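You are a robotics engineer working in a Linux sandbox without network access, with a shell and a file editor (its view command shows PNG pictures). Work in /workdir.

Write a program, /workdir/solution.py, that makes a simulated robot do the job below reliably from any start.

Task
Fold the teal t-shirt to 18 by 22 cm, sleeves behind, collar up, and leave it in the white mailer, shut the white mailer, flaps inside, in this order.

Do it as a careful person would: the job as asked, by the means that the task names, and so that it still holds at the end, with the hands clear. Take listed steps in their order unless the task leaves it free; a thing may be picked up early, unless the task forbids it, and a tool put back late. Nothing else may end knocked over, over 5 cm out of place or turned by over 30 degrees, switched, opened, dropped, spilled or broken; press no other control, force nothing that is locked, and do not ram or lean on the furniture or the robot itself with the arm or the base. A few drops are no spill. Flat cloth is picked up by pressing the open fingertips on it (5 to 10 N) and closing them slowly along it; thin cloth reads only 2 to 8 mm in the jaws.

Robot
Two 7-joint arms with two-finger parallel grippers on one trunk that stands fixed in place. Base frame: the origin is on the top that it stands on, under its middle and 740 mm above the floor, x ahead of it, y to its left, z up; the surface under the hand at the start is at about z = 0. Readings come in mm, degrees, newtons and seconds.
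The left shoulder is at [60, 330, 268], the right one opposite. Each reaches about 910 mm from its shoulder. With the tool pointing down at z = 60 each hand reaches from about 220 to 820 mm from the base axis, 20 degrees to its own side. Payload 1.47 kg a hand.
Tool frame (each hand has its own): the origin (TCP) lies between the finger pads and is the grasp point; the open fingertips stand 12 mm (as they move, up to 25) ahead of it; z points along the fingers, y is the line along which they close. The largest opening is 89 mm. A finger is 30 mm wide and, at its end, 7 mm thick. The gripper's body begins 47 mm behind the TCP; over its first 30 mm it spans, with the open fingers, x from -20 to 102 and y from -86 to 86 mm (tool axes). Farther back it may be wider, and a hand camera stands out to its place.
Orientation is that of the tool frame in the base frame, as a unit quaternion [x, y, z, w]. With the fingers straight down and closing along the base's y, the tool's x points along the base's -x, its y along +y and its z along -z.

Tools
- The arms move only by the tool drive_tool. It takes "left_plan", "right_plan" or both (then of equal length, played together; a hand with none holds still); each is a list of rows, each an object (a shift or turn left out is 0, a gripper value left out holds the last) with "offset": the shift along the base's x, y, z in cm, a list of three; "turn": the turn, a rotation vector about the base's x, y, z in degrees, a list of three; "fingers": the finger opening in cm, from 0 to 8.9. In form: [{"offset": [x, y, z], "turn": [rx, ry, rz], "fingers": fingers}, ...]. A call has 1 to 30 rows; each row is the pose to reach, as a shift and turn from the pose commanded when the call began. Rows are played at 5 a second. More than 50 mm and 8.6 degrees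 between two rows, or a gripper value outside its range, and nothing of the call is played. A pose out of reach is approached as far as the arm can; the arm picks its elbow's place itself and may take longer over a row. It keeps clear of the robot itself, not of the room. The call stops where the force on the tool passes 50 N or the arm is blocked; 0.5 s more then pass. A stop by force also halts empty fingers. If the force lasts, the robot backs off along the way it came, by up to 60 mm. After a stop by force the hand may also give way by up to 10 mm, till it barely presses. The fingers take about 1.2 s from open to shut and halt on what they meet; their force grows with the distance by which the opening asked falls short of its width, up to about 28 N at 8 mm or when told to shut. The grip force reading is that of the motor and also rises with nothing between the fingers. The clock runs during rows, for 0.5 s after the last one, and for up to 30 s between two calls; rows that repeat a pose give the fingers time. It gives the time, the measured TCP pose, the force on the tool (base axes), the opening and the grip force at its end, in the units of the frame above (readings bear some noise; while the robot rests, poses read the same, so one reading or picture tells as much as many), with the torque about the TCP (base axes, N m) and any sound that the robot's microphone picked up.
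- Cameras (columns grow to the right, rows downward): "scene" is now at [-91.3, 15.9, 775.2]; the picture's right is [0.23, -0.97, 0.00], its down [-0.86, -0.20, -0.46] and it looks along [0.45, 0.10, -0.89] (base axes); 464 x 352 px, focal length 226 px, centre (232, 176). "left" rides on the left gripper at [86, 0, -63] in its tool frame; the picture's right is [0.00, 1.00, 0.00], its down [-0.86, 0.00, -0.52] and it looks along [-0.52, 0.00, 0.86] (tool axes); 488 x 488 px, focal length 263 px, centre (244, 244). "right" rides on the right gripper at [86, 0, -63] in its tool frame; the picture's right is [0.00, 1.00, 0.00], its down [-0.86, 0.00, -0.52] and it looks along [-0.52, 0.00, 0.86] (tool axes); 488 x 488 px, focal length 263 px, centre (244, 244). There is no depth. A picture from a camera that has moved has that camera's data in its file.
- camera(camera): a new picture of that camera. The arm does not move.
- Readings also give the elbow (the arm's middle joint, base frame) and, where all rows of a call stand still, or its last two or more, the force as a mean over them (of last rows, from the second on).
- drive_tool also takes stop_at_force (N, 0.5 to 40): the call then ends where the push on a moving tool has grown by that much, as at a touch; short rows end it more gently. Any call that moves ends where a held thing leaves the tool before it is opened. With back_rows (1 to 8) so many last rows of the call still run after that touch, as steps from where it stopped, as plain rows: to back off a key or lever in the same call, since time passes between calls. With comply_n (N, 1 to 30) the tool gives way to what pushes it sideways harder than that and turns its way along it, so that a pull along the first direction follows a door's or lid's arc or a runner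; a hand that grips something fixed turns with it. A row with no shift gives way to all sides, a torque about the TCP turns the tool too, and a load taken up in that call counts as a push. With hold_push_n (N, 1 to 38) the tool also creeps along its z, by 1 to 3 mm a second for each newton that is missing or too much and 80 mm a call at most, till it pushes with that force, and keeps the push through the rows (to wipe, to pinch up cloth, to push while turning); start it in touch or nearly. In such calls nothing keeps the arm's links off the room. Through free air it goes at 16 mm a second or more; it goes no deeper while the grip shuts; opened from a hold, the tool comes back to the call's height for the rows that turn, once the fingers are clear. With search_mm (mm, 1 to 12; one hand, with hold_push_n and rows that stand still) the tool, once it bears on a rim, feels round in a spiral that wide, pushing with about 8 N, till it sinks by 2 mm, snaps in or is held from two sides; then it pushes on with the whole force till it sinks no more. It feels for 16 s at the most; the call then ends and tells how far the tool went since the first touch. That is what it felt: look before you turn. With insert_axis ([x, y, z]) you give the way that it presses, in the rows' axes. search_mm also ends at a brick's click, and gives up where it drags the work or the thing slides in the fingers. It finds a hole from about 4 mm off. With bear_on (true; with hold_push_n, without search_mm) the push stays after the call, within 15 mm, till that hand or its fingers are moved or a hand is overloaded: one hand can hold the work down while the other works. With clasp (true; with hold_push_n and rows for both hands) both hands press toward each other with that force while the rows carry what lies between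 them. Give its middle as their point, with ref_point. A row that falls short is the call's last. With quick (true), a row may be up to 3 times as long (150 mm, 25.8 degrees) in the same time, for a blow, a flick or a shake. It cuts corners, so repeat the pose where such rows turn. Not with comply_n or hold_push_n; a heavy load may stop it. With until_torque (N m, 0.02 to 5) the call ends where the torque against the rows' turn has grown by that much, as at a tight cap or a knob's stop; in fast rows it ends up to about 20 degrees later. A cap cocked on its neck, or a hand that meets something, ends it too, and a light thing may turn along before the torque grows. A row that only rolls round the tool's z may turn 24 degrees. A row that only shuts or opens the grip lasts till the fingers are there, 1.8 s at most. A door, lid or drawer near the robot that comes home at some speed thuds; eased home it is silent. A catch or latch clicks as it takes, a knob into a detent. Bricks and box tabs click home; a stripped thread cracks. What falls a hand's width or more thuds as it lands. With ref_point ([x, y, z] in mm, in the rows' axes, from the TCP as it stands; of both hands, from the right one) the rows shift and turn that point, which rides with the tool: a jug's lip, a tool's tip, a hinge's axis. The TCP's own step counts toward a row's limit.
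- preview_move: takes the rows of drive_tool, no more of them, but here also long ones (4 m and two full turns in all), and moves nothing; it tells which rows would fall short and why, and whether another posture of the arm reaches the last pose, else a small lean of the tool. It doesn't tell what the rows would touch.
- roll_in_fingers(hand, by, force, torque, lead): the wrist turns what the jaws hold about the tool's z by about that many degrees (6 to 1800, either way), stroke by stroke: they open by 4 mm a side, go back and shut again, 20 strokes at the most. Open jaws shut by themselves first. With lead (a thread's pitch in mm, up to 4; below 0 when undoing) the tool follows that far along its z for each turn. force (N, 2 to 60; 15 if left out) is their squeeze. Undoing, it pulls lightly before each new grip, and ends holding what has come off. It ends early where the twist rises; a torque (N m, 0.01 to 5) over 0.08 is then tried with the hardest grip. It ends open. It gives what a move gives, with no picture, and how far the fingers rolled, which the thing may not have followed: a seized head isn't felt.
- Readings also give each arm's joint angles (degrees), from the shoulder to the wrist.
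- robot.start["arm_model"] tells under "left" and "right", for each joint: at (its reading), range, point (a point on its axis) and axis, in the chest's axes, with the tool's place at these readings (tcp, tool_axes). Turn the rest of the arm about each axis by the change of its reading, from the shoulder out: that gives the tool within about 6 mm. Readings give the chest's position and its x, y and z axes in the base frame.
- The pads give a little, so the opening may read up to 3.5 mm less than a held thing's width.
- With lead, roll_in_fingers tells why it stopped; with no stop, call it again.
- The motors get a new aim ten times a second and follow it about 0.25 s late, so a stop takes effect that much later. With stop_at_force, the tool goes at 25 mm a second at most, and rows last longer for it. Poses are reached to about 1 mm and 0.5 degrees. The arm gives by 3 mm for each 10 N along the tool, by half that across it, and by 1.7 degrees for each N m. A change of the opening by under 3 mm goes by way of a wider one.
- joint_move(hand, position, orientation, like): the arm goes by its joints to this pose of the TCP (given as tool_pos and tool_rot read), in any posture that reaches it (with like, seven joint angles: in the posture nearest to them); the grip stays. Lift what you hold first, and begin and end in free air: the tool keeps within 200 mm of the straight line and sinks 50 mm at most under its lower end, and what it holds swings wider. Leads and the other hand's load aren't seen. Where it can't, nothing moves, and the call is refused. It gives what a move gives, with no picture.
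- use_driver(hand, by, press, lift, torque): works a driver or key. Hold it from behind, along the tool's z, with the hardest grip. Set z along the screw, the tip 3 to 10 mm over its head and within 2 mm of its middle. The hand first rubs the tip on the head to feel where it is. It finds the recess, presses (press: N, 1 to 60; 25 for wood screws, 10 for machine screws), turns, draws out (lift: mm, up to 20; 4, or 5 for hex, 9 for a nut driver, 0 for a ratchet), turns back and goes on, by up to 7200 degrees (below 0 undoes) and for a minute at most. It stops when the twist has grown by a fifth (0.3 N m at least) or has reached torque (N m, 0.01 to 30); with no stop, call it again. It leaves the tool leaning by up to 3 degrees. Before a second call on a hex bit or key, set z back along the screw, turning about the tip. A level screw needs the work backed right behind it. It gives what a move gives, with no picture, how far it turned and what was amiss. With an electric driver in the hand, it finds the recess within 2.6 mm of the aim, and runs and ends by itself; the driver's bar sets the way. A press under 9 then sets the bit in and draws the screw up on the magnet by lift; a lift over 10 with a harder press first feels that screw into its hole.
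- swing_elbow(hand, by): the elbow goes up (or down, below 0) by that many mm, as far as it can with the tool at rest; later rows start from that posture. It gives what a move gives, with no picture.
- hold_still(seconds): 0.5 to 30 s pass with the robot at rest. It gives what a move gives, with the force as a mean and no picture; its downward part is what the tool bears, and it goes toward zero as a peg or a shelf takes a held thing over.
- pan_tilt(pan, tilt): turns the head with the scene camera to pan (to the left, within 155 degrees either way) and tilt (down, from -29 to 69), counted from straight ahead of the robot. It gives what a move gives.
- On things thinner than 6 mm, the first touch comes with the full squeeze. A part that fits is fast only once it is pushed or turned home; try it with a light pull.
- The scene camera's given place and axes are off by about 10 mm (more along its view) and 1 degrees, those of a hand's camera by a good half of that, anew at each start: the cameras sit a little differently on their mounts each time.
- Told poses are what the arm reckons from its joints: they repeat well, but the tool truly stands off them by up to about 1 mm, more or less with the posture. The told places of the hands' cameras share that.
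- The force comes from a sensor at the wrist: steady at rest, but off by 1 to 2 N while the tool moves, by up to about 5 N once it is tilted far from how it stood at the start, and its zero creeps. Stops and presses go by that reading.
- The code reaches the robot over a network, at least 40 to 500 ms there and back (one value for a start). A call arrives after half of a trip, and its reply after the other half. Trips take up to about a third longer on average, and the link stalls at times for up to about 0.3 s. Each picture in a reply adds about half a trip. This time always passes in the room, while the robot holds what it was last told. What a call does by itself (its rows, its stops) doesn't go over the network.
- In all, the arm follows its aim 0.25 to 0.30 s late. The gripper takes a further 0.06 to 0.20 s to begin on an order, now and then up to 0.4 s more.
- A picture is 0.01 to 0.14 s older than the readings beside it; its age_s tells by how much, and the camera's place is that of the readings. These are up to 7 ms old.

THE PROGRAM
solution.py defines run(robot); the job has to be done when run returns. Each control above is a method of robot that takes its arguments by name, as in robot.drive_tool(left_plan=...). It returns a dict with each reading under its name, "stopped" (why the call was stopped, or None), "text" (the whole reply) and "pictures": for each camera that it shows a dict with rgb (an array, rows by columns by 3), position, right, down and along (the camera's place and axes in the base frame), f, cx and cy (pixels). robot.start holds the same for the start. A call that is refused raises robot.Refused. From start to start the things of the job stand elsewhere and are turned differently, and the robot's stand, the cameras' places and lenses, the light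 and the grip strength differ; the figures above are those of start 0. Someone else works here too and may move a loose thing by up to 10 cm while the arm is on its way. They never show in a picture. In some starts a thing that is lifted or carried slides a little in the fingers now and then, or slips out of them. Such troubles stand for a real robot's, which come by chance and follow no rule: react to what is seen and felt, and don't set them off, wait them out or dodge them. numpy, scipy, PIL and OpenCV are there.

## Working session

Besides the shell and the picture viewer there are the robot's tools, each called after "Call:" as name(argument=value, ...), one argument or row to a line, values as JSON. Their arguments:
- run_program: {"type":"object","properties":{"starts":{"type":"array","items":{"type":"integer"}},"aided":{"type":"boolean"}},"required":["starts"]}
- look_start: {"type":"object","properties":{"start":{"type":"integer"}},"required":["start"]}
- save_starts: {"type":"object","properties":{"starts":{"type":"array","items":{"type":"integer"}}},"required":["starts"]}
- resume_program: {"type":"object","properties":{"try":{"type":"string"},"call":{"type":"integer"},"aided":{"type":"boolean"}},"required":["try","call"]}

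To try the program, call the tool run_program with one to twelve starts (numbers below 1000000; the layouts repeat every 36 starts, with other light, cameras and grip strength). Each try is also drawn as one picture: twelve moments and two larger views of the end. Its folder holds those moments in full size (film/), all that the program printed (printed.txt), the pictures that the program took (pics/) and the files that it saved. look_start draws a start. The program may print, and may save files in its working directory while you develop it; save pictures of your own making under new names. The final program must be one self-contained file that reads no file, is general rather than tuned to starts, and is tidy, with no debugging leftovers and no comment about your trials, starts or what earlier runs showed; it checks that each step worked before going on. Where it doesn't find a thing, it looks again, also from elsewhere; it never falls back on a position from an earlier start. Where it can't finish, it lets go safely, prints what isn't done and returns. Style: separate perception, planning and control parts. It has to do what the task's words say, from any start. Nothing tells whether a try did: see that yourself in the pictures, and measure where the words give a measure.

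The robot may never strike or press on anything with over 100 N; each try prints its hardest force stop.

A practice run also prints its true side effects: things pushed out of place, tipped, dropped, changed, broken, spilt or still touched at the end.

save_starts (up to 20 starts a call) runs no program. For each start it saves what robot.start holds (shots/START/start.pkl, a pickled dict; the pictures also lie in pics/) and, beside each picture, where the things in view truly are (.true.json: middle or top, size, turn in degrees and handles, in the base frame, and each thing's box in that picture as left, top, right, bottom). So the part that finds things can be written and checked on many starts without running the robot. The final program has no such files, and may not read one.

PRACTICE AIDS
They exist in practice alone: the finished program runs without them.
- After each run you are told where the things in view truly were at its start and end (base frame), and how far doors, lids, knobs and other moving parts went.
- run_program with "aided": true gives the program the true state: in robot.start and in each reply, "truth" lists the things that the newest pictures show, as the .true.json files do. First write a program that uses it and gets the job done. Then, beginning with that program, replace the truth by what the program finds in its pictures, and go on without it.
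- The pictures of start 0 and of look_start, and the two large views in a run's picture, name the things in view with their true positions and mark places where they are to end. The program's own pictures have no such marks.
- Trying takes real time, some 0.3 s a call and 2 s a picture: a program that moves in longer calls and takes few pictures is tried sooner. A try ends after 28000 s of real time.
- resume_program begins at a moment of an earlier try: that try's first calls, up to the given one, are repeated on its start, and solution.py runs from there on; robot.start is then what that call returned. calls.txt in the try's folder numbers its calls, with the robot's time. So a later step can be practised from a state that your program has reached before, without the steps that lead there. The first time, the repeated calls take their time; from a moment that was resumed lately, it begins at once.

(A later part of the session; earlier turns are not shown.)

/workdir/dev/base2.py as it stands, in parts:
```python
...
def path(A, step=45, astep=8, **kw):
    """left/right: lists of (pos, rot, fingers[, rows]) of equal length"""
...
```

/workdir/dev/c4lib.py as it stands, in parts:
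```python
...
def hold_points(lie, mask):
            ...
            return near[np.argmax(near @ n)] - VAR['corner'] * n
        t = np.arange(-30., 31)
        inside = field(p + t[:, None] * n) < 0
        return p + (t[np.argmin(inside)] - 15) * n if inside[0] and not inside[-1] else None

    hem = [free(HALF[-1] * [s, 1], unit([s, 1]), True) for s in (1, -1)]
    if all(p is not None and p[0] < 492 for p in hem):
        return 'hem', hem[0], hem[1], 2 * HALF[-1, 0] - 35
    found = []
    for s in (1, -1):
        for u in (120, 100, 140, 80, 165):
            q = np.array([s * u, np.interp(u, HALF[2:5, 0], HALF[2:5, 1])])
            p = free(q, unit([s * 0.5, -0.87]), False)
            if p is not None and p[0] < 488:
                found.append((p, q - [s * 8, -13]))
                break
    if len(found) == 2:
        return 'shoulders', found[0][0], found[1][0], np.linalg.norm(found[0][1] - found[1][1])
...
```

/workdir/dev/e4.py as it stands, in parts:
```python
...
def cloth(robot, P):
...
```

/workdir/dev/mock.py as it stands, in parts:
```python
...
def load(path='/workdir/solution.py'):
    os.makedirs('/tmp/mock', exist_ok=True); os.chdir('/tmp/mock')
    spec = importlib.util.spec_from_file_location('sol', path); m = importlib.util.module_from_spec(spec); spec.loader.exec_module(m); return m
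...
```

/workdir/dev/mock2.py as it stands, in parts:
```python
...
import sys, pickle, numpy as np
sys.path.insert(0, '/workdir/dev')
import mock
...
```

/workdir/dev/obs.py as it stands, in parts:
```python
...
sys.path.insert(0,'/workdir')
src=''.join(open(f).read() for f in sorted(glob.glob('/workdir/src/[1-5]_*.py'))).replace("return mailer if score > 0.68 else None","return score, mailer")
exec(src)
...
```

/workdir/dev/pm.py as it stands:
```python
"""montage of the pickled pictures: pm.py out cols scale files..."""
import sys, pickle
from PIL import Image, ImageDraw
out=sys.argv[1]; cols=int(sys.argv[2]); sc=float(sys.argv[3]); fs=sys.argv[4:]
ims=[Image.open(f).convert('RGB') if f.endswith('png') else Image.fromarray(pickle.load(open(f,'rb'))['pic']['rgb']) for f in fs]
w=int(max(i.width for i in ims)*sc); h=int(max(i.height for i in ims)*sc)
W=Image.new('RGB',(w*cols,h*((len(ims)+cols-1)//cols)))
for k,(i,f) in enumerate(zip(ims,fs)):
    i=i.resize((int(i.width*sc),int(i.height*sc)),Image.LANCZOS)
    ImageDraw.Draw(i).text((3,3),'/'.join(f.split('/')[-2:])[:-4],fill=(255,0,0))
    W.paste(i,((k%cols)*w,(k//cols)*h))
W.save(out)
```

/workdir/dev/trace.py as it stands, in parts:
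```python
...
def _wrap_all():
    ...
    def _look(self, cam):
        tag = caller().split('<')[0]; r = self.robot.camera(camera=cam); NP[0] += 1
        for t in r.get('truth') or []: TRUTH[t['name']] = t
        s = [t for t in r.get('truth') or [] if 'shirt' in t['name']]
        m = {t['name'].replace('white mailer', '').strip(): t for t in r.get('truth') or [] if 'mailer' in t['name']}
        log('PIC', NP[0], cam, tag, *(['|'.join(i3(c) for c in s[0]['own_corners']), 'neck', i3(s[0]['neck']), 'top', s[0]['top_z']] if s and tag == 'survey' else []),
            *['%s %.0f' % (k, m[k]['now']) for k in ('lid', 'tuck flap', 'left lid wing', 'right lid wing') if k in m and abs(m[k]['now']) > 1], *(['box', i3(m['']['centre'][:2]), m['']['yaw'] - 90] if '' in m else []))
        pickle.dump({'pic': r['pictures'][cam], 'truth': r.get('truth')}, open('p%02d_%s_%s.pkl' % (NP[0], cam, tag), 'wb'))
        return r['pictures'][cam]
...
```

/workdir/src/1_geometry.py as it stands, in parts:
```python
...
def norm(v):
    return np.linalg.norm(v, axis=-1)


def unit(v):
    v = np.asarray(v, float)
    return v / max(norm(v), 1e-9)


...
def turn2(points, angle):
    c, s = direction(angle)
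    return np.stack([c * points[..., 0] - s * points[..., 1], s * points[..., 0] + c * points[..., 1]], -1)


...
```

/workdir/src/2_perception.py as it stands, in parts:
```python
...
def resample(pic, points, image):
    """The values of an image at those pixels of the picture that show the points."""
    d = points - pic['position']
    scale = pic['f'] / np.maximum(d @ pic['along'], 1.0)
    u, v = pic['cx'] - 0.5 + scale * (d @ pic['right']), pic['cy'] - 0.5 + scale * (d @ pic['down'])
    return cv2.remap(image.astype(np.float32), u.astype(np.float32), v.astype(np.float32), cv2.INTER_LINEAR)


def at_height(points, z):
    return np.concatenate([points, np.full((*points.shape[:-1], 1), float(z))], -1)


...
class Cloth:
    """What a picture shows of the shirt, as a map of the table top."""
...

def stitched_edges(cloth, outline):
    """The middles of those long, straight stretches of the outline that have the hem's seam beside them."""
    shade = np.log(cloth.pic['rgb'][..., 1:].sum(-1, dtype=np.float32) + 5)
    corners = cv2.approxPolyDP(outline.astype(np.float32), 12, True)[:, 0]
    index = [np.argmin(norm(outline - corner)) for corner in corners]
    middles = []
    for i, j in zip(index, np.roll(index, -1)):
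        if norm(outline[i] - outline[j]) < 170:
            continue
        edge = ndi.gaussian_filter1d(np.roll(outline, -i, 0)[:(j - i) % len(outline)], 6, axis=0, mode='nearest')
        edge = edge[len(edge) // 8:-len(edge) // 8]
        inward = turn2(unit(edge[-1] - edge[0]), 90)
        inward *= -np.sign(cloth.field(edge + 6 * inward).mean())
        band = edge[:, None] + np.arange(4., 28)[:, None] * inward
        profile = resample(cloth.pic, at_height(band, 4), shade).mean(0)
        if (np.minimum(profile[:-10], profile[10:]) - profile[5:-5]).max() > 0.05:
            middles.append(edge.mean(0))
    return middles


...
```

View /workdir/pics/m.png

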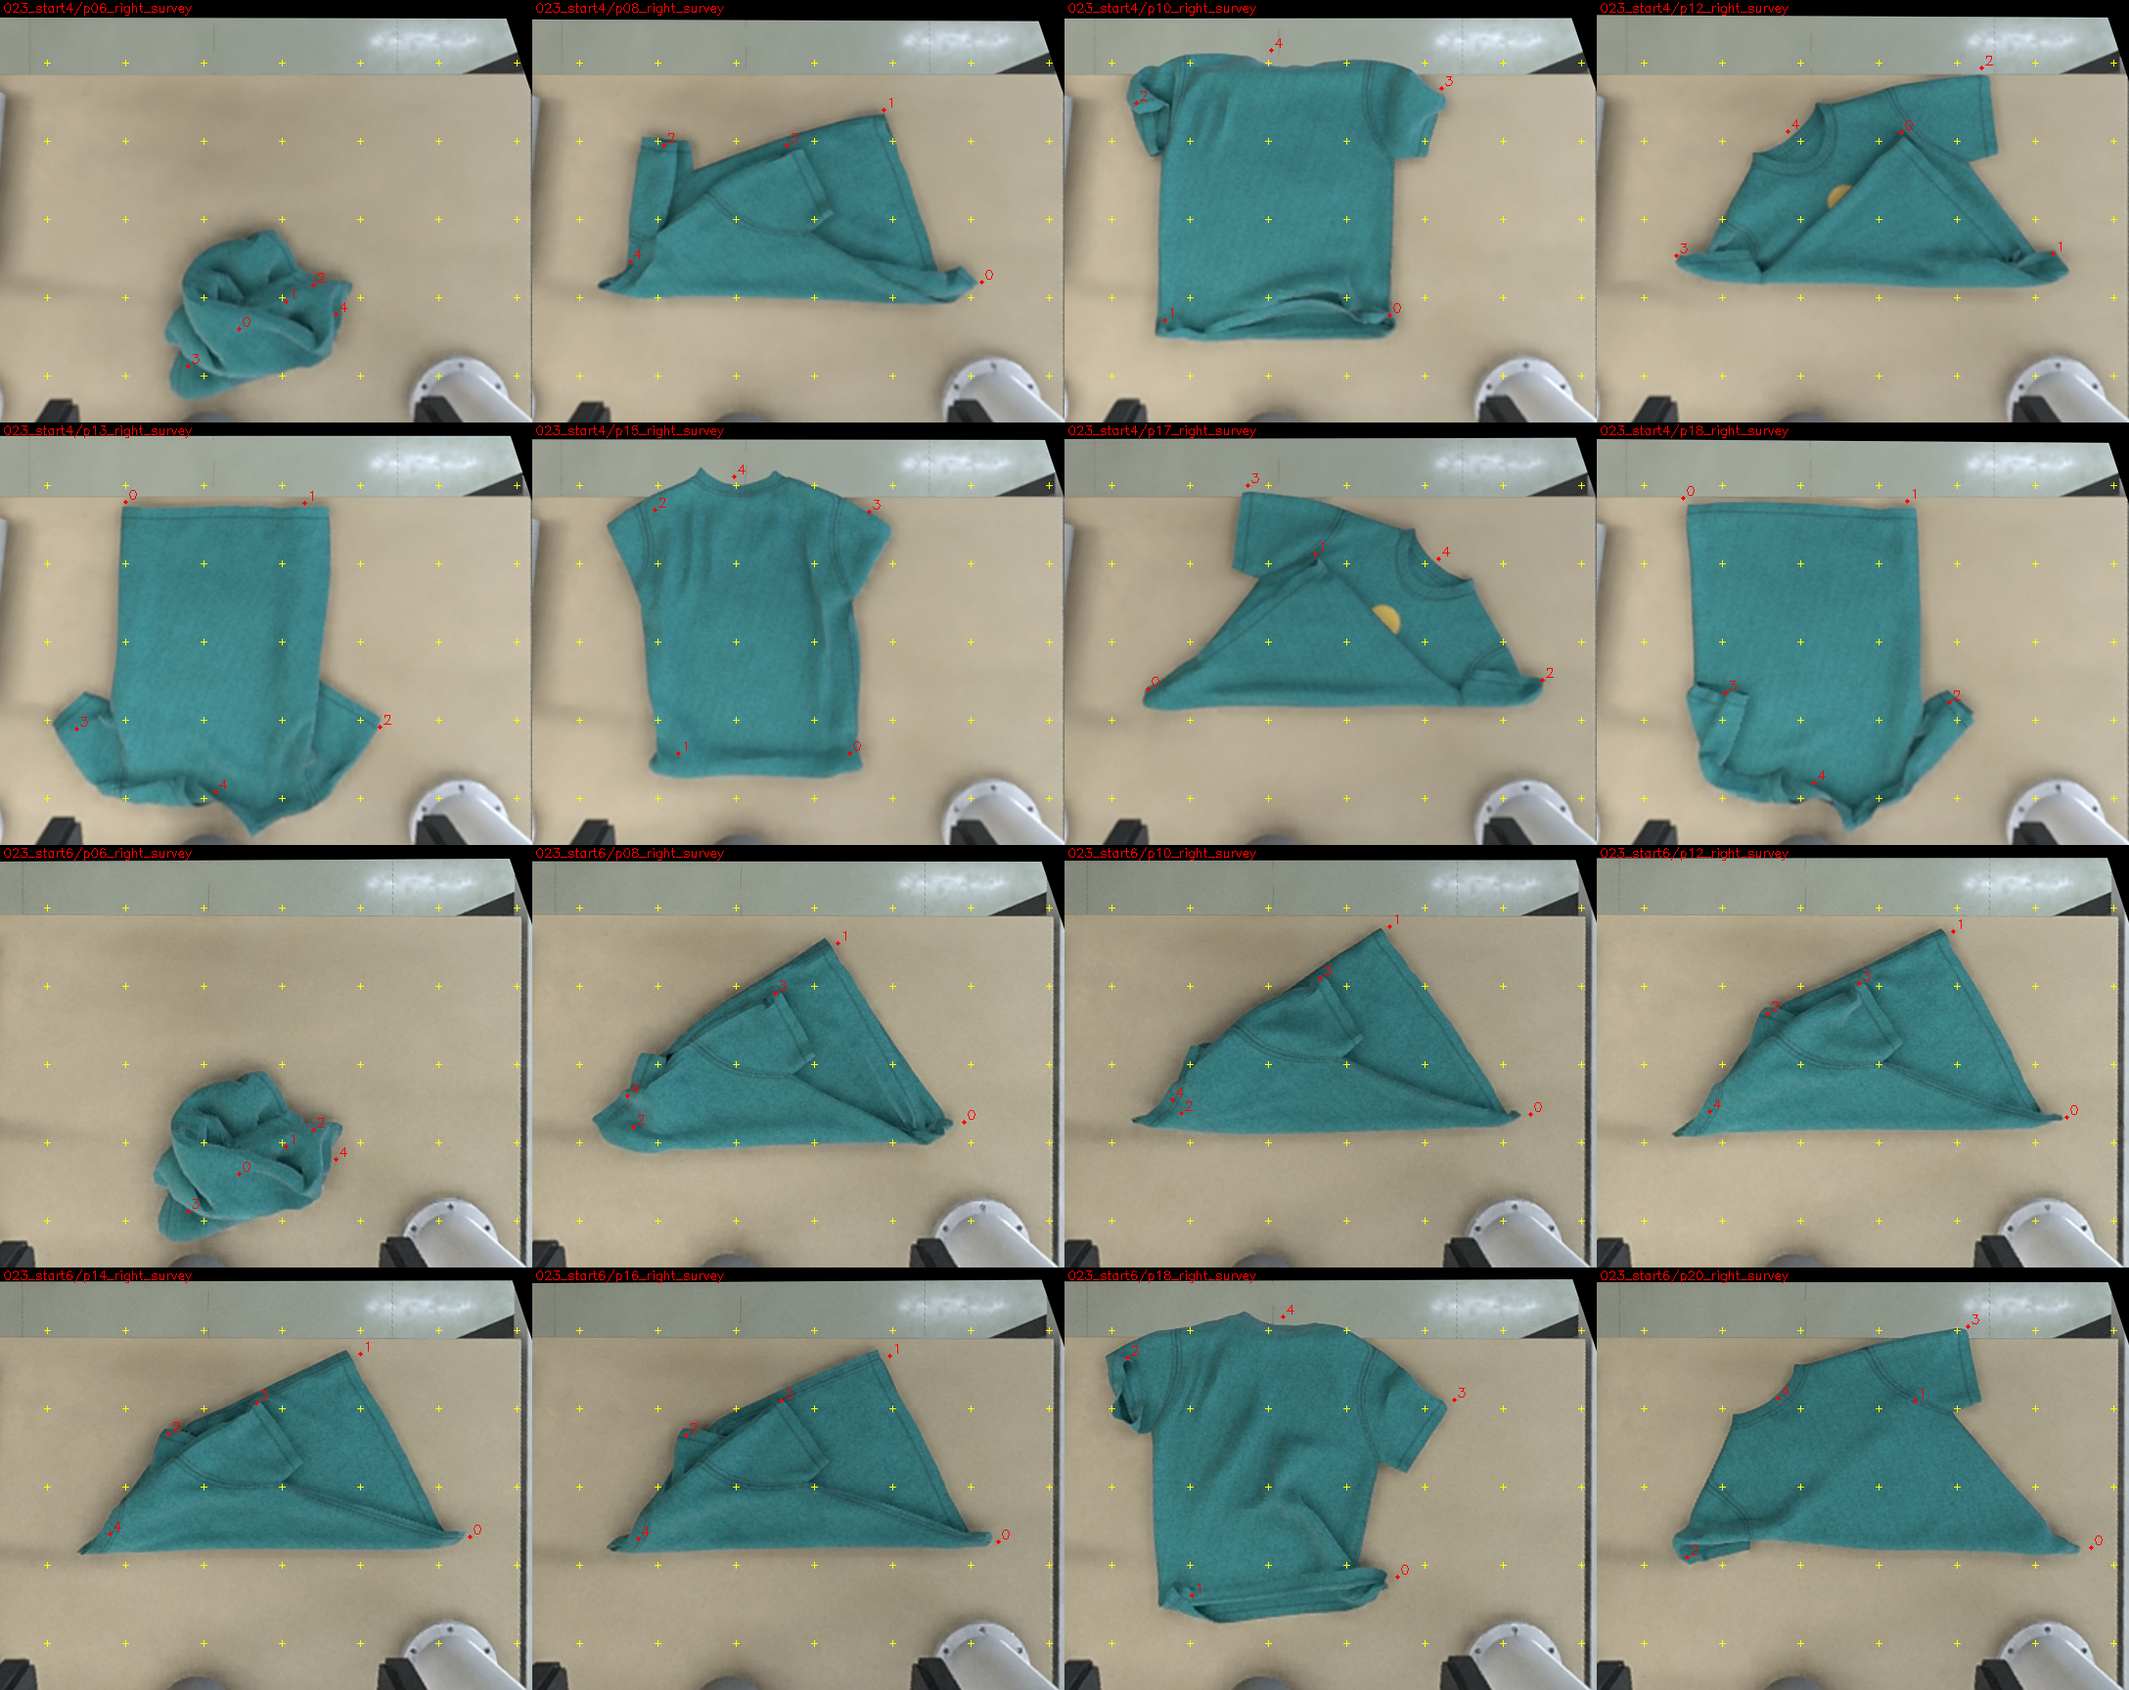

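```bash
cd /workdir && for s in 2 5; do echo "#### $s"; grep "PIC\|  =\|SETBACK\|!!" runs/023_start$s/log.txt | sed 's/ box .*//' | cut -c1-150 | awk '/survey/{printf "\n"} {printf "%s ;", $0}' | tail -n +2; echo; tail -1 runs/023_start$s/log.txt; done;  python3 dev/rect.py pics/m.png 4 0.8 runs/023_start2/p*survey.pkl runs/023_start5/p*survey.pkl
```

```text
#### 2
PIC 6 right survey 160,-46,1|194,-105,1|216,-141,5|112,19,1 neck 178,-169,1 top 73.0 ;   = fit_lie (None, np.False_) ;PIC 7 right lay_by_tips ;
PIC 8 right survey 230,-315,17|445,-208,8|433,140,4|399,-61,17 neck 235,130,8 top 37.0 ;   = fit_lie ('234,-50 199', np.False_) ;   = missing_area 43280 ;PIC 9 scene lay_by_hem ;   = shows_print True ;
PIC 10 right survey 150,-143,23|154,121,15|485,196,19|468,-177,20 neck 515,-4,-47 top 26.0 ;   = fit_lie ('366,-9 88', np.False_) ;   = missing_area 576 ;   = refit 371,-9 85 ;   = plan_side_fold 100:213/196 140:211/184 220:152/152 300:142/150 360:135/150 end 438 ;
PIC 11 right survey 134,-128,22|148,74,6|459,-42,17|470,-166,20 neck 517,9,-46 top 31.0 ;   = refit 368,3 86 ;   = plan_side_fold 100:75/197 140:77/185 220:81/155 300:82/156 360:86/155 end 437 ;
PIC 12 right survey 137,-2,27|147,63,6|457,-43,11|472,3,17 neck 514,2,-44 top 41.0 ;   = plan_half_fold 100:84/86 140:84/83 220:85/85 300:82/80 360:83/83 end 437 ;
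PIC 13 right survey 531,-32,-16|545,27,-39|453,-40,9|468,7,14 neck 513,9,-37 top 41.0 ;   = plan_turn_over end 227 w 169 ;
PIC 14 right survey 294,-39,7|289,36,1|335,-43,26|359,-10,5 neck 274,14,5 top 45.0 ;   = STACK 189,206 at 368,-36 h-9 fill 0.89 True ;PIC 15 left view_mailer ;   = fit_mailer 365,449 -4.5 ;PIC 16 right grip_and_slide ;PIC 17 right grip_and_slide ;   = seen_shift 2.8284271247461903 ;PIC 18 left view_mailer ;   = fit_mailer 356,323 0.5 ;PIC 19 left view_mailer ;   = fit_mailer 355,328 0.5 ;PIC 20 left view_mailer ;   = fit_mailer 357,324 0.5 ;
PIC 21 right survey 294,-39,7|289,36,1|335,-43,26|359,-10,5 neck 274,14,5 top 45.0 ;   = STACK 190,207 at 368,-36 h-9 fill 0.89 True ;PIC 22 left pack ;   = fit_mailer 357,324 0.5 ;PIC 23 left view_mailer ;   = fit_mailer 356,327 0.5 ;   = cloth_at_mailer 26816,0 ;   = STACK 193,213 at 339,323 h93 fill 0.91 True ;PIC 24 left view_mailer ;   = fit_mailer 357,324 0.5 ;PIC 25 left view_mailer ;   = fit_mailer 356,328 0.5 ;PIC 26 left view_mailer ;   = fit_mailer 357,325 0.5 ;PIC 27 left take_lid ;   = fit_mailer 358,328 0.5 ;PIC 28 left press_home lid 90 tuck flap 103 left lid wing 88 right lid wing 90 ;PIC 29 left press_home lid 90 tuck flap 103 left lid wing 88 right lid wing 90 ;   = seen_shift 0.0 ;
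back_off<run t341  L 508,382,399 F0,0,-0 o69.7 R 386,96,186 F-0,-0,-0 o70.4 real2189
#### 5
PIC 6 right survey 160,-96,1|194,-155,1|216,-191,5|112,-31,1 neck 178,-219,1 top 73.0 ;   = fit_lie (None, np.False_) ;PIC 7 right lay_by_tips ;
PIC 8 right survey 230,-322,10|469,-186,5|421,162,10|403,-67,12 neck 252,132,15 top 30.0 ;   = fit_lie ('181,-40 154', np.False_) ;   = missing_area 62960 ;PIC 9 scene lay_by_hem ;   = shows_print True ;
PIC 10 right survey 160,-152,19|136,128,10|438,201,21|500,-172,11 neck 523,26,-60 top 42.0 ;   = fit_lie ('359,8 92', np.False_) ;   = missing_area 384 ;   = refit 369,9 92 ;   = plan_side_fold 100:204/194 140:184/186 220:152/152 300:152/153 360:151/147 end 439 ;
PIC 11 right survey 153,-137,19|142,52,32|457,-1,25|487,-174,13 neck 518,33,-54 top 40.0 ;   = refit 374,22 90 ;   = plan_side_fold 100:98/206 140:96/190 220:90/156 300:84/158 360:79/153 end 449 ;
PIC 12 right survey 149,-34,13|148,33,33|457,-1,19|467,70,37 neck 517,29,-58 top 49.0 ;   = plan_half_fold 100:84/83 140:84/83 220:82/83 300:82/83 360:78/79 end 443 ;
PIC 13 right survey 532,12,-13|532,60,-7|445,-7,15|452,90,20 neck 523,24,-42 top 44.0 ;   = plan_turn_over end 232 w 169 ;
PIC 14 right survey 319,-105,2|313,-8,3|347,-65,17|358,34,6 neck 262,-32,2 top 46.0 ;   = STACK 198,223 at 374,-41 h-8 fill 0.86 True ;PIC 15 left view_mailer ;   = fit_mailer 363,414 -6.5 ;PIC 16 right grip_and_slide ;PIC 17 right grip_and_slide ;   = seen_shift 1.0 ;PIC 18 left view_mailer ;   = fit_mailer 357,324 0.5 ;PIC 19 left view_mailer ;   = fit_mailer 355,326 0.0 ;PIC 20 left view_mailer ;   = fit_mailer 357,324 0.0 ;
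PIC 21 right survey 319,-105,2|313,-8,3|347,-65,17|358,34,6 neck 262,-32,2 top 46.0 ;   = STACK 196,226 at 373,-43 h-10 fill 0.87 True ;PIC 22 left pack ;   = fit_mailer 357,324 0.0 ;PIC 23 left view_mailer ;   = fit_mailer None ;PIC 24 left search_mailer ;   = fit_mailer 353,396 6.5 ;PIC 25 left view_mailer ;   = fit_mailer None ;PIC 26 left search_mailer ;   = fit_mailer 360,397 6.5 ;   = cloth_at_mailer 21448,744 ;SETBACK the shirt is not all in the mailer ;
back_off<run t255  L 451,381,532 F0,-0,0 o69.9 R 399,0,510 F1,-0,-0 o70.3 real1614
```

View /workdir/pics/m.png

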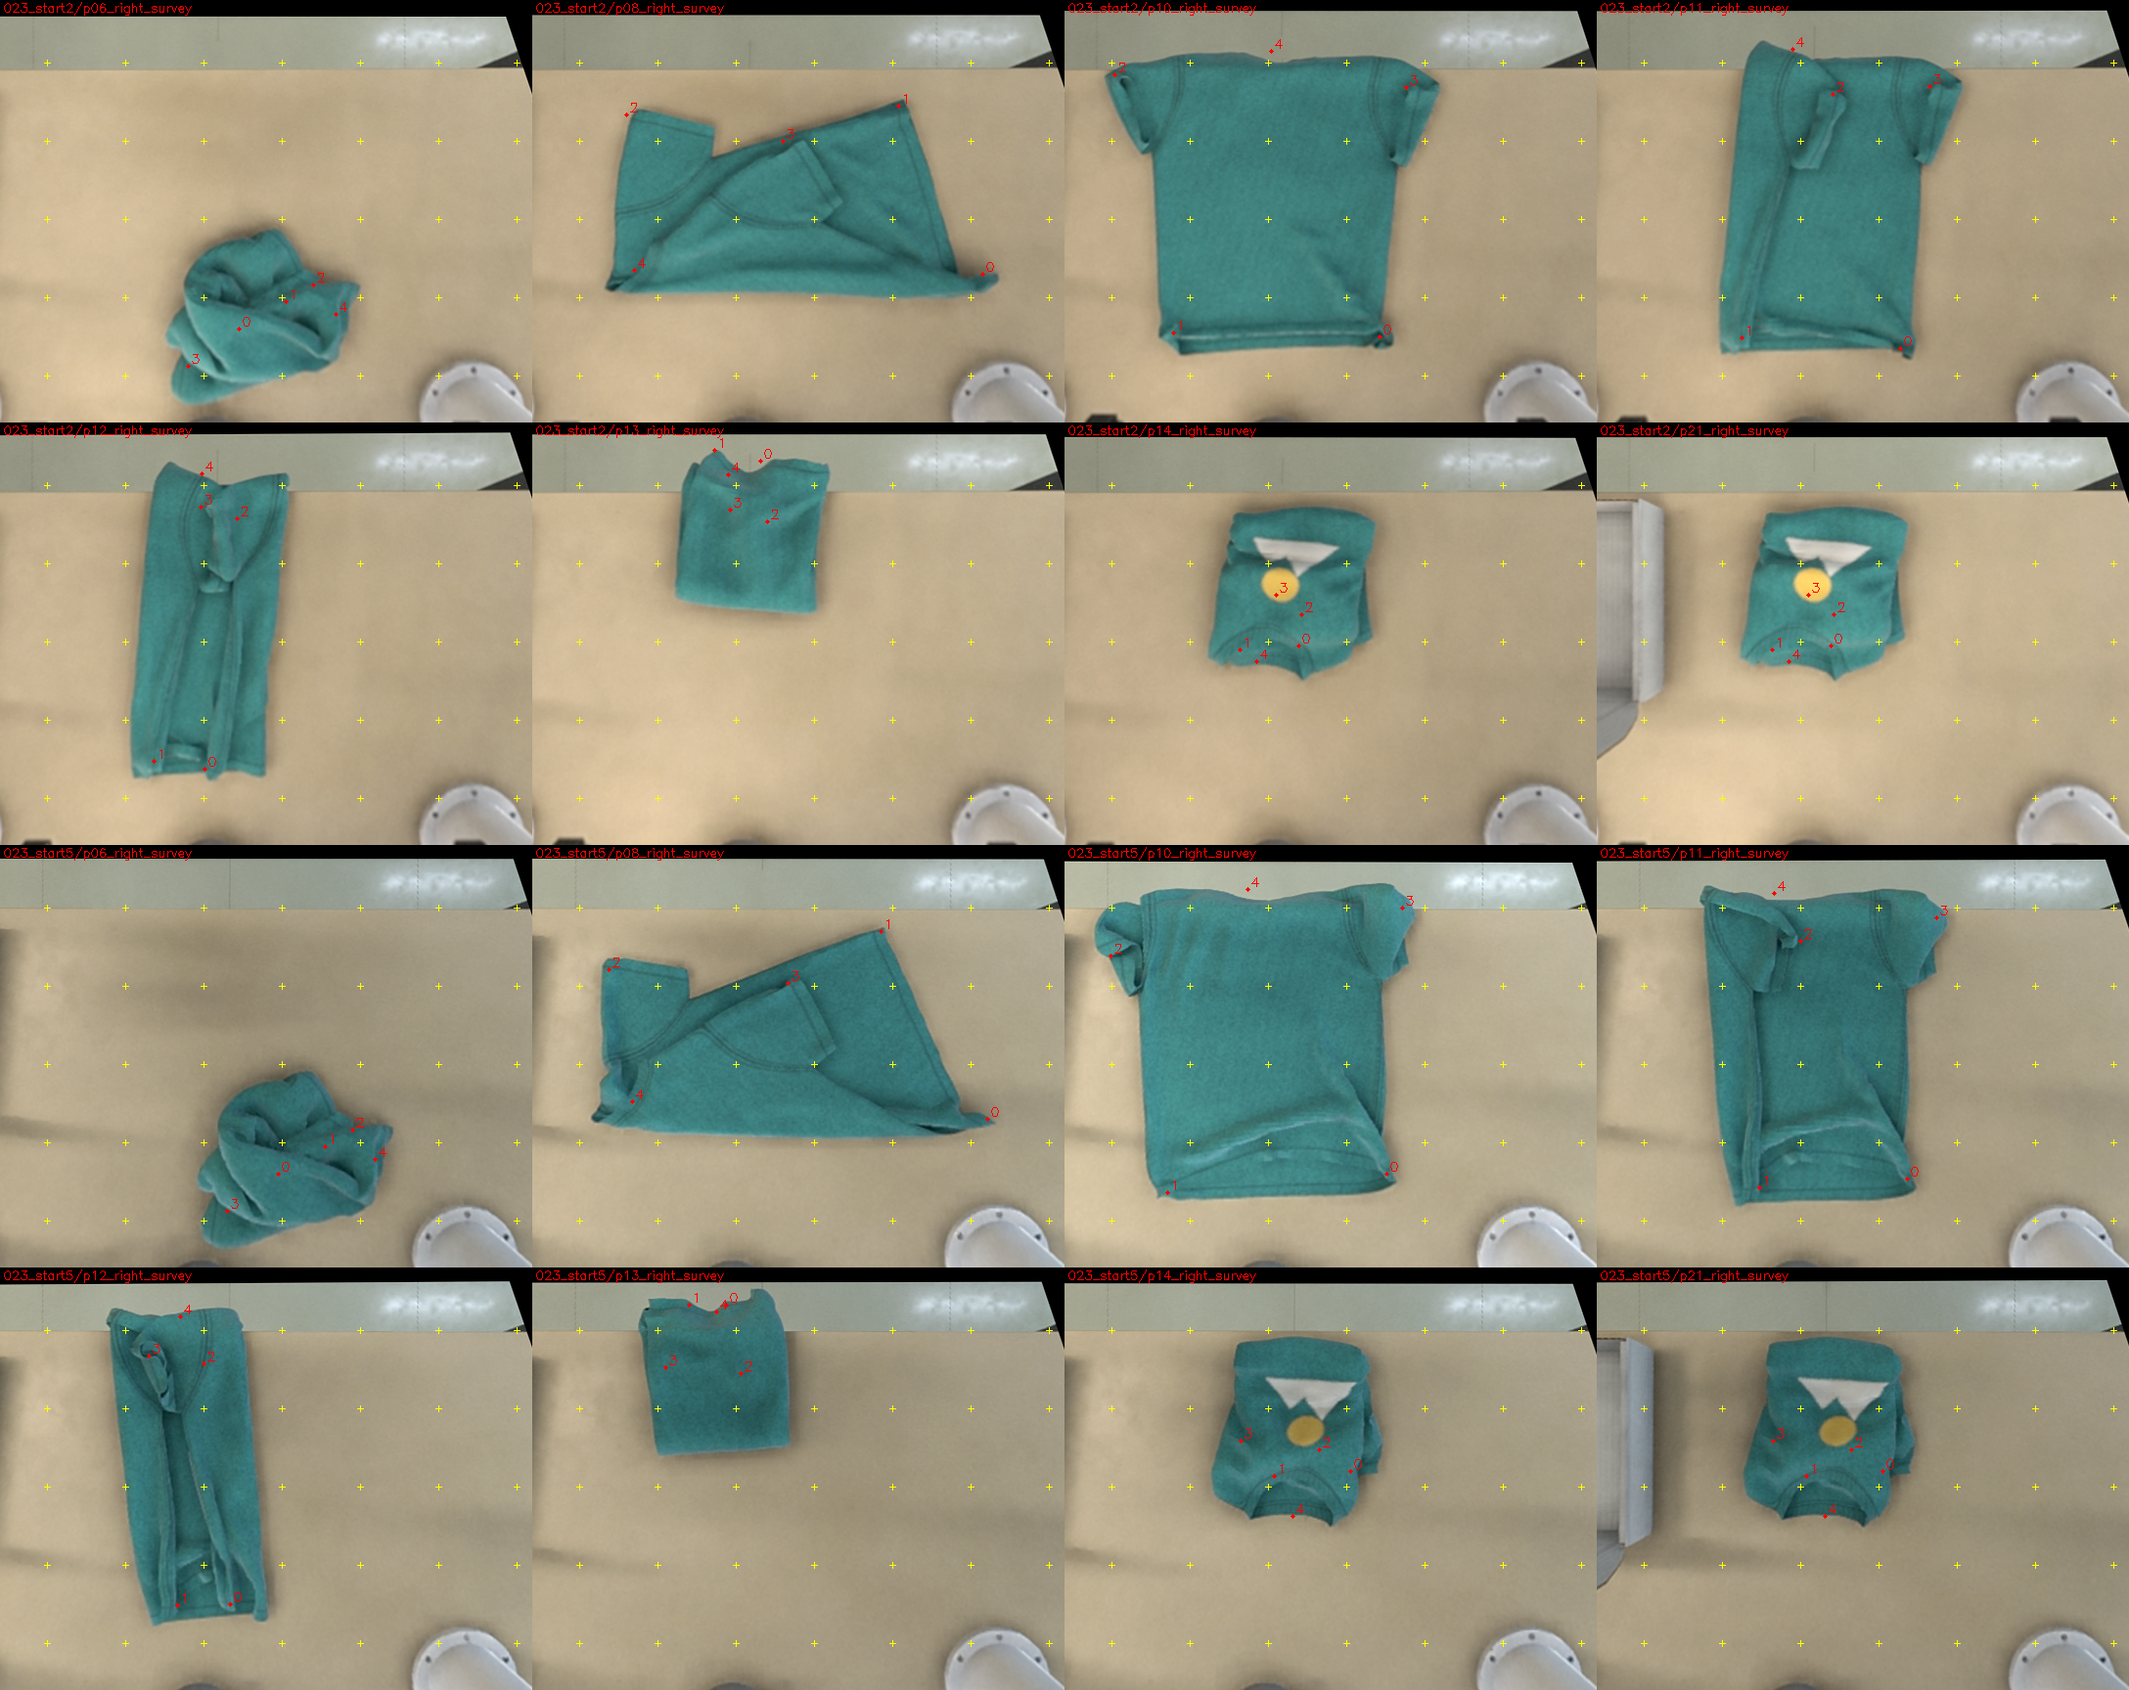

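```bash
cd /workdir && for s in 2 5; do echo "#### $s"; awk '/PIC 21/{f=1} /PIC 24/{f=0} f' runs/023_start$s/log.txt | cut -c1-170; done; ls runs/023_start5/film; python3 dev/pm.py pics/m.png 4 1 runs/023_start2/p22*.pkl runs/023_start2/p23*.pkl runs/023_start2/p24*.pkl runs/023_start2/film/08*.png runs/023_start5/p22*.pkl runs/023_start5/p23*.pkl runs/023_start5/p25*.pkl runs/023_start5/film/10*.png
```

```text
#### 2
PIC 21 right survey 294,-39,7|289,36,1|335,-43,26|359,-10,5 neck 274,14,5 top 45.0 box 355,327 0.0
   = STACK 190,207 at 368,-36 h-9 fill 0.89 True
pinch<grip_for t213  L 424,369,380 F0,-0,0 o88.7 R 454,-48,30 F-2,-1,12 o43.9 real1259
pinch<grip_for t215  L 424,369,380 F0,0,0 o88.7 R 455,-47,31 F-1,0,13 o7.2 real1299
pack<fold_and_pack t219  L 424,369,380 F0,0,0 o88.7 R 352,85,36 F0,0,0 o5.9 real1382
PIC 22 left pack box 355,327 0.0
   = fit_mailer 357,324 0.5
pack<fold_and_pack t222  L 500,559,380 F0,0,-0 o88.7 R 352,85,36 F0,0,0 o5.9 real1449
pack<fold_and_pack t228  L 500,559,380 F0,0,0 o88.7 R 354,395,40 F-0,-1,1 o5.9 real1552
pack<fold_and_pack t230  L 500,559,380 F0,0,-0 o88.7 R 379,385,150 F-0,-0,-0 o43.9 real1590
pack<fold_and_pack t234  L 500,559,380 F1,0,-0 o88.7 R 401,1,329 F-0,-0,0 o88.4 real1595
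view_mailer<pack t238  L 427,286,380 F1,0,-0 o88.7 R 401,-0,400 F0,0,0 o88.4 real1599
PIC 23 left view_mailer box 355,327 0.0
   = fit_mailer 356,327 0.5
   = cloth_at_mailer 26816,0
   = STACK 193,213 at 339,323 h93 fill 0.91 True
view_mailer<slide_mailer t242  L 426,368,379 F1,0,0 o88.7 R 400,-0,400 F0,0,0 o88.4 real1606
#### 5
PIC 21 right survey 319,-105,2|313,-8,3|347,-65,17|358,34,6 neck 262,-32,2 top 46.0 box 355,327 0.0
   = STACK 196,226 at 373,-43 h-10 fill 0.87 True
pinch<grip_for t215  L 426,366,382 F-0,-0,0 o88.9 R 468,-60,30 F-2,-1,10 o45.6 real1288
pinch<grip_for t218  L 426,366,382 F-0,-0,0 o88.9 R 472,-58,32 F2,0,12 o4.2 real1345
pack<fold_and_pack t222  L 426,366,382 F-0,-0,-0 o88.9 R 349,85,37 F1,0,1 o4.2 real1416
PIC 22 left pack box 355,327 0.0
   = fit_mailer 357,324 0.0
pack<fold_and_pack t225  L 501,561,381 F0,-0,0 o88.9 R 350,84,37 F0,0,0 o4.2 real1448
pack<fold_and_pack t230  L 501,561,381 F0,-0,0 o88.9 R 355,404,40 F-1,-2,1 o3.4 real1538
pack<fold_and_pack t233  L 501,561,381 F-0,0,0 o88.9 R 379,393,150 F-2,-0,0 o43.7 real1581
pack<fold_and_pack t236  L 501,561,381 F-0,-0,1 o88.9 R 400,1,330 F0,-0,-0 o88.5 real1585
view_mailer<pack t240  L 429,285,381 F-0,-0,0 o88.9 R 400,0,400 F0,0,0 o88.5 real1591
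PIC 23 left view_mailer box 346,435 6.0
   = fit_mailer None
search_mailer<view_mailer t244  L 451,382,421 F-0,-0,0 o88.9 R 400,0,400 F0,-0,0 o88.5 real1597
00_0s.png
01_17s.png
02_37s.png
03_53s.png
04_72s.png
05_90s.png
06_109s.png
07_139s.png
08_165s.png
09_185s.png
10_222s.png
11_255s.png
```

View /workdir/pics/m.png

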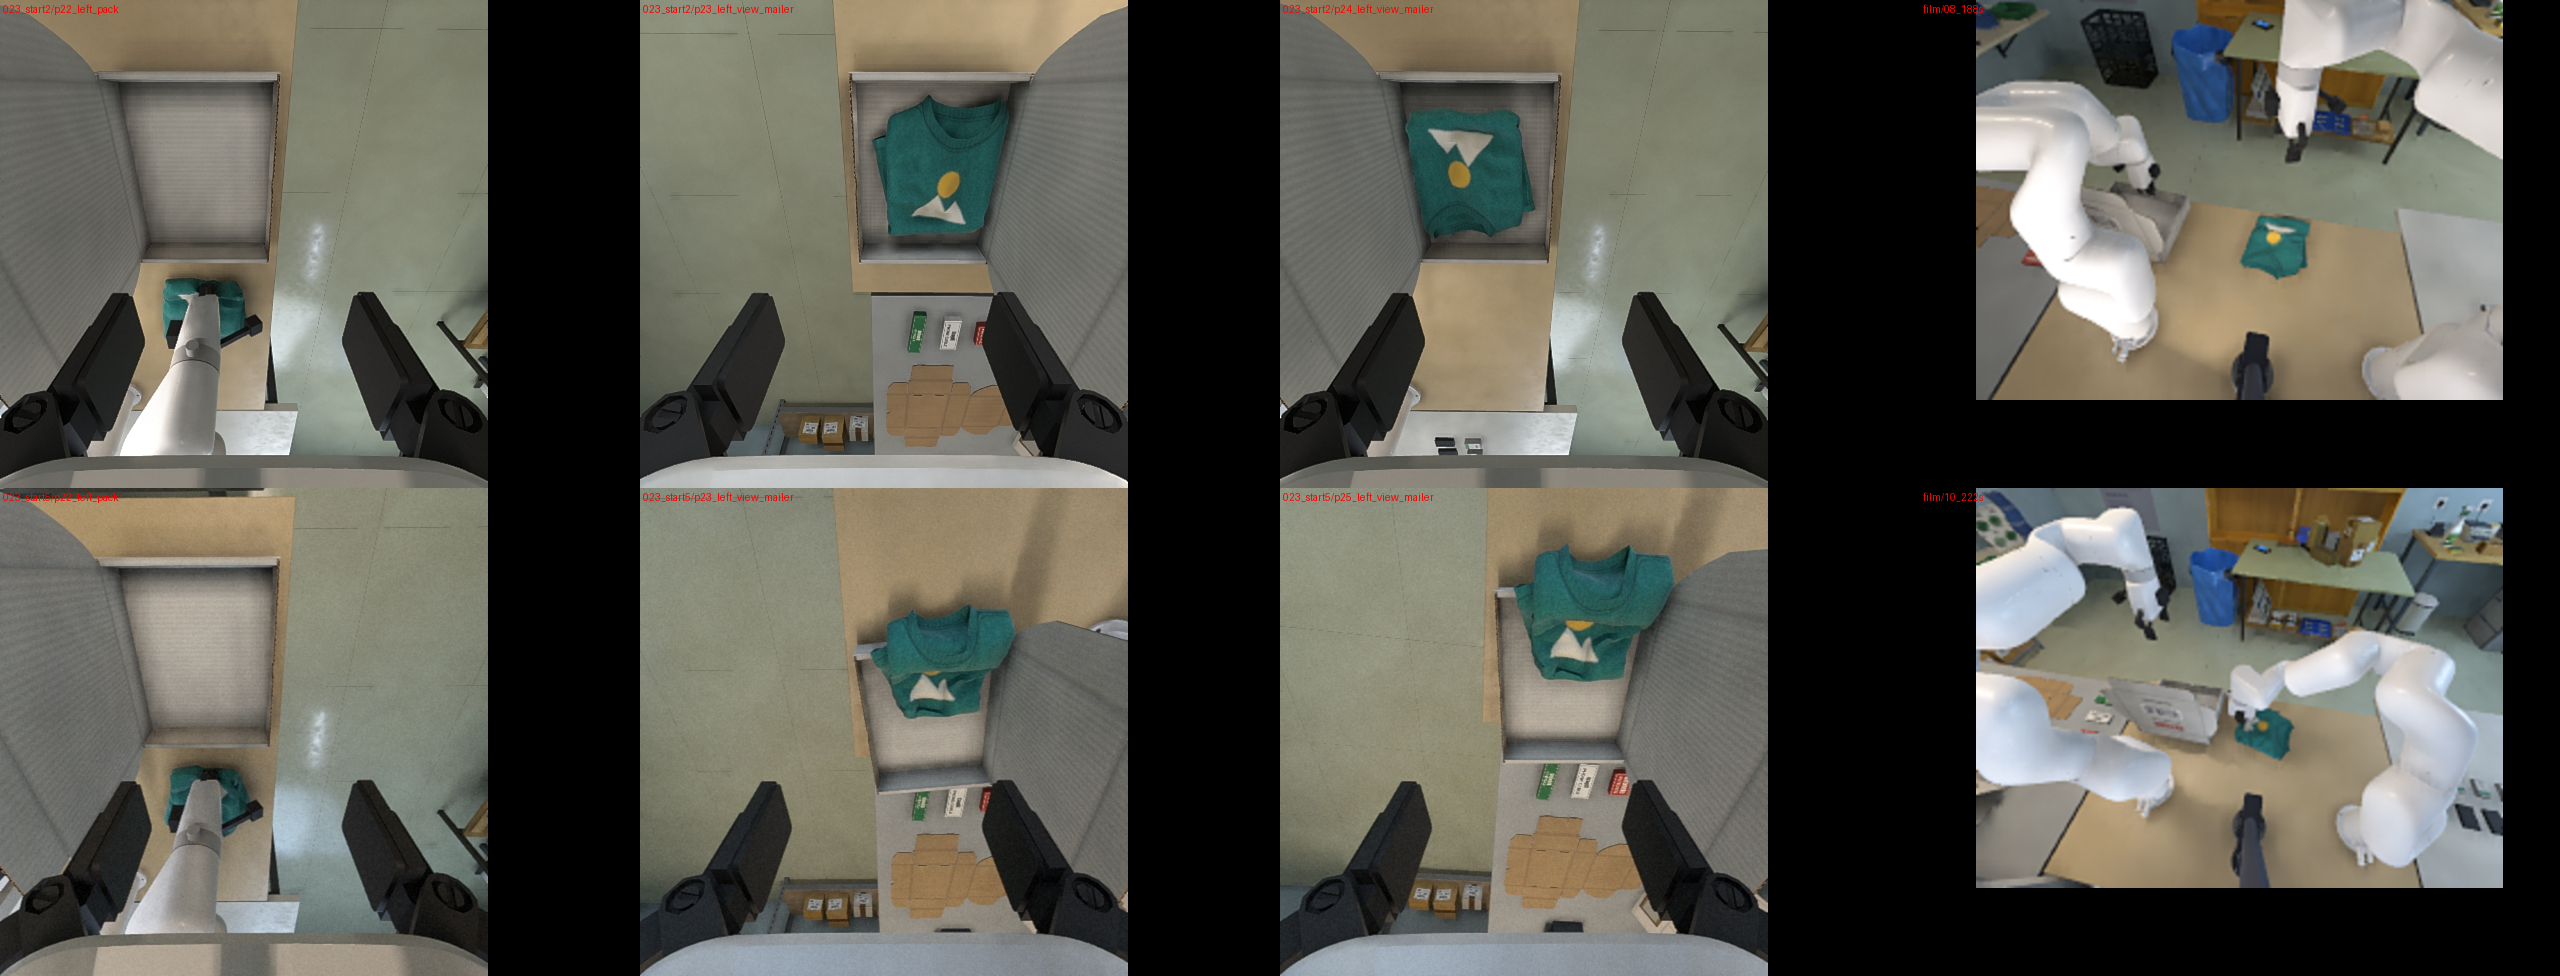

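```bash
cd /workdir && python3 - <<'E'
def sub(f, a, b):
    s=open(f).read(); assert s.count(a)==1, (f, a, s.count(a)); open(f,'w').write(s.replace(a,b))
P,L,J='src/2_perception.py','src/3_planning.py','src/5_job.py'
sub(P,'''def stitched_edges(cloth, outline):
    """The middles of those long, straight stretches of the outline that have the hem's seam beside them."""
''','''def stitched_edges(cloth):
    """The ends of those long, straight stretches of the outline that have the hem's seam beside them."""
    outline = cloth.outline()
''')
sub(P,"    middles = []\n    for i, j in zip(index","    found = []\n    for i, j in zip(index")
sub(P,'''        if (np.minimum(profile[:-10], profile[10:]) - profile[5:-5]).max() > 0.05:
            middles.append(edge.mean(0))
    return middles
''','''        found.append(((np.minimum(profile[:-10], profile[10:]) - profile[5:-5]).max(), i, j))
    return [outline[[i, j]] for darker, i, j in sorted(found, reverse=True) if darker > 0.05]
''')
sub(P,"stitched_edges(cloth, outline)\n    best","[ends.mean(0) for ends in stitched_edges(cloth)]\n    best")
E
cat > dev/seam.py <<'E'
import sys, pickle, glob
sys.path.insert(0,'/workdir/dev')
src=''.join(open(f).read() for f in sorted(glob.glob('/workdir/src/[1-5]_*.py')))
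src=src.replace("    return [outline[[i, j]] for darker","    global FOUND; FOUND=[(d,outline[i],outline[j]) for d,i,j in found]\n    return [outline[[i, j]] for darker")
exec(src)
for f in sys.argv[1:]:
    d=pickle.load(open(f,'rb')); t=[t for t in d['truth'] if 'shirt' in t['name']][0]
    c=Cloth(d['pic']); stitched_edges(c); C=np.array(t['own_corners'])[:2,:2]
    def ishem(a,b):
        m=(a+b)/2; u=unit(C[1]-C[0]); return abs((m-C.mean(0))@turn2(u,90))<35 and abs(unit(b-a)@u)>0.93 and norm(m-C.mean(0))<90
    print(f[5:-4].replace('_right','').ljust(26), ' '.join('%s%.3f/%d'%('H' if ishem(a,b) else '', s, norm(a-b)) for s,a,b in sorted(FOUND,key=lambda r:-r[0])))
E
python3 dev/seam.py $(ls runs/015_*/p*top.pkl | grep -v p01) $(ls runs/023_start[46]/p*survey.pkl | grep -v p06) runs/023_start[25]/p{08,10}*survey.pkl
```

```text
015_start0/p02_top         
015_start0/p04_top         H0.088/300 -0.004/214 -0.011/450 -0.036/245
015_start0/p06_top         H0.061/300 0.007/246 -0.001/254 -0.004/215 -0.007/171
015_start1/p02_top         
015_start1/p04_top         H0.146/235 0.002/378 -0.015/245
015_start1/p06_top         H0.222/276 0.002/233 -0.006/232 -0.007/223
015_start1/p08_top         0.003/522 H-0.012/220 -0.017/173 -0.021/216
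015_start1/p09_top         H0.149/300 0.036/230 0.002/246
015_start3/p02_top         
015_start3/p04_top         H0.169/198 -0.006/258 -0.057/253
015_start3/p06_top         H0.205/263 0.006/224 -0.012/177
015_start5/p02_top         
015_start5/p04_top         H0.144/254 0.090/257 0.000/170 -0.031/202
015_start5/p06_top         H0.090/270 0.004/242 -0.006/252 -0.016/220
023_start4/p08_survey      H0.119/196 0.063/228 0.027/416
023_start4/p10_survey      H0.102/298 0.010/212 -0.011/226
023_start4/p12_survey      -0.013/354 -0.016/209
023_start4/p13_survey      H0.128/258 0.009/214 -0.004/238
023_start4/p15_survey      0.015/216 -0.002/202 H-0.049/262
023_start4/p17_survey      0.046/462 -0.014/217 H-0.035/215
023_start4/p18_survey      H0.123/286 0.002/240 -0.007/248
023_start6/p08_survey      H0.048/283 0.034/249 -0.022/370
023_start6/p10_survey      H0.130/280 0.022/308 0.010/178 -0.018/283
023_start6/p12_survey      H0.141/255 0.084/239 0.022/446
023_start6/p14_survey      H0.158/245 0.028/404 -0.027/185 -0.032/250
023_start6/p16_survey      H0.147/257 0.126/237 0.012/448
023_start6/p18_survey      H0.080/196 -0.003/210 -0.005/175 -0.005/173
023_start6/p20_survey      0.017/414 H-0.001/235 -0.014/176 -0.016/218
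023_start2/p08_survey      H0.111/230 -0.005/215 -0.021/248 -0.022/428
023_start5/p08_survey      H0.128/251 0.096/258 0.017/268 0.005/232
023_start2/p10_survey      H0.119/266 -0.000/222 -0.013/189 -0.024/240
023_start5/p10_survey      H0.109/252 0.029/194 0.006/214
```

```bash
cd /workdir && cat > dev/seam2.py <<'E'
import sys, pickle, glob
src=''.join(open(f).read() for f in sorted(glob.glob('/workdir/src/[1-5]_*.py')))
src=src.replace("        found.append(((np.minimum","        BANDS.append((resample(cloth.pic, at_height(band, 4), shade), outline[i], outline[j]))\n        found.append(((np.minimum")
exec(src)
for f in sys.argv[1:]:
    d=pickle.load(open(f,'rb')); t=[t for t in d['truth'] if 'shirt' in t['name']][0]; BANDS=[]
    c=Cloth(d['pic']); stitched_edges(c); C=np.array(t['own_corners'])[:2,:2]
    def ishem(a,b):
        m=(a+b)/2; u=unit(C[1]-C[0]); return abs((m-C.mean(0))@turn2(u,90))<35 and abs(unit(b-a)@u)>0.93 and norm(m-C.mean(0))<90
    out=[]
    for B,a,b in BANDS:
        def dip(p,w): return np.minimum(p[...,:-2*w],p[...,2*w:])-p[...,w:-w]
        p=B.mean(0); s5=dip(p,5)
        parts=np.array([x.mean(0) for x in np.array_split(B,6)])
        loc=dip(parts,4)[:,4:12]
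        sym=np.median(loc.max(1))
        tilt=np.median(abs(parts[:,4:8].mean(1)-parts[:,18:].mean(1)))
        if s5.max()>0.025 or ishem(a,b): out.append('%s%.3f@%d m%.3f t%.2f'%('H' if ishem(a,b) else '', s5.max(), s5.argmax()+9, sym, tilt))
    print(f[5:-4].replace('_right','').ljust(24), ' | '.join(out))
E
python3 dev/seam2.py $(ls runs/015_*/p*top.pkl | grep -v 'p0[12]') $(ls runs/023_start[46]/p*survey.pkl | grep -v p06) runs/023_start[25]/p{08,10}*survey.pkl
```

```text
015_start0/p04_top       H0.088@13 m0.105 t0.04
015_start0/p06_top       H0.061@15 m0.062 t0.03
015_start1/p04_top       H0.146@12 m0.132 t0.06
015_start1/p06_top       H0.222@14 m0.210 t0.28
015_start1/p08_top       H-0.012@21 m-0.000 t0.03
015_start1/p09_top       H0.149@12 m0.146 t0.02 | 0.036@22 m0.049 t0.07
015_start3/p04_top       H0.169@13 m0.150 t0.01
015_start3/p06_top       H0.205@12 m0.153 t0.14
015_start5/p04_top       H0.144@13 m0.136 t0.03 | 0.090@16 m0.051 t0.13
015_start5/p06_top       H0.090@11 m0.022 t0.05
023_start4/p08_survey    H0.119@12 m0.117 t0.07 | 0.063@14 m0.095 t0.19 | 0.027@14 m0.021 t0.04
023_start4/p10_survey    H0.102@15 m0.100 t0.08
023_start4/p12_survey    
023_start4/p13_survey    H0.128@12 m0.129 t0.03
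023_start4/p15_survey    H-0.049@9 m-0.025 t0.22
023_start4/p17_survey    0.046@22 m-0.019 t0.21 | H-0.035@9 m-0.015 t0.25
023_start4/p18_survey    H0.123@11 m0.124 t0.05
023_start6/p08_survey    H0.048@13 m0.107 t0.02 | 0.034@12 m-0.006 t0.28
023_start6/p10_survey    H0.130@12 m0.132 t0.05
023_start6/p12_survey    H0.141@12 m0.126 t0.02 | 0.084@15 m0.088 t0.10
023_start6/p14_survey    0.028@14 m0.022 t0.05 | H0.158@12 m0.155 t0.05
023_start6/p16_survey    H0.147@13 m0.149 t0.04 | 0.126@10 m0.052 t0.25
023_start6/p18_survey    H0.080@10 m0.037 t0.13
023_start6/p20_survey    H-0.001@18 m0.008 t0.01
023_start2/p08_survey    H0.111@14 m0.108 t0.02
023_start5/p08_survey    H0.128@12 m0.130 t0.04 | 0.096@22 m-0.019 t0.10
023_start2/p10_survey    H0.119@10 m0.043 t0.11
023_start5/p10_survey    H0.109@11 m0.091 t0.06 | 0.029@9 m0.012 t0.05
```

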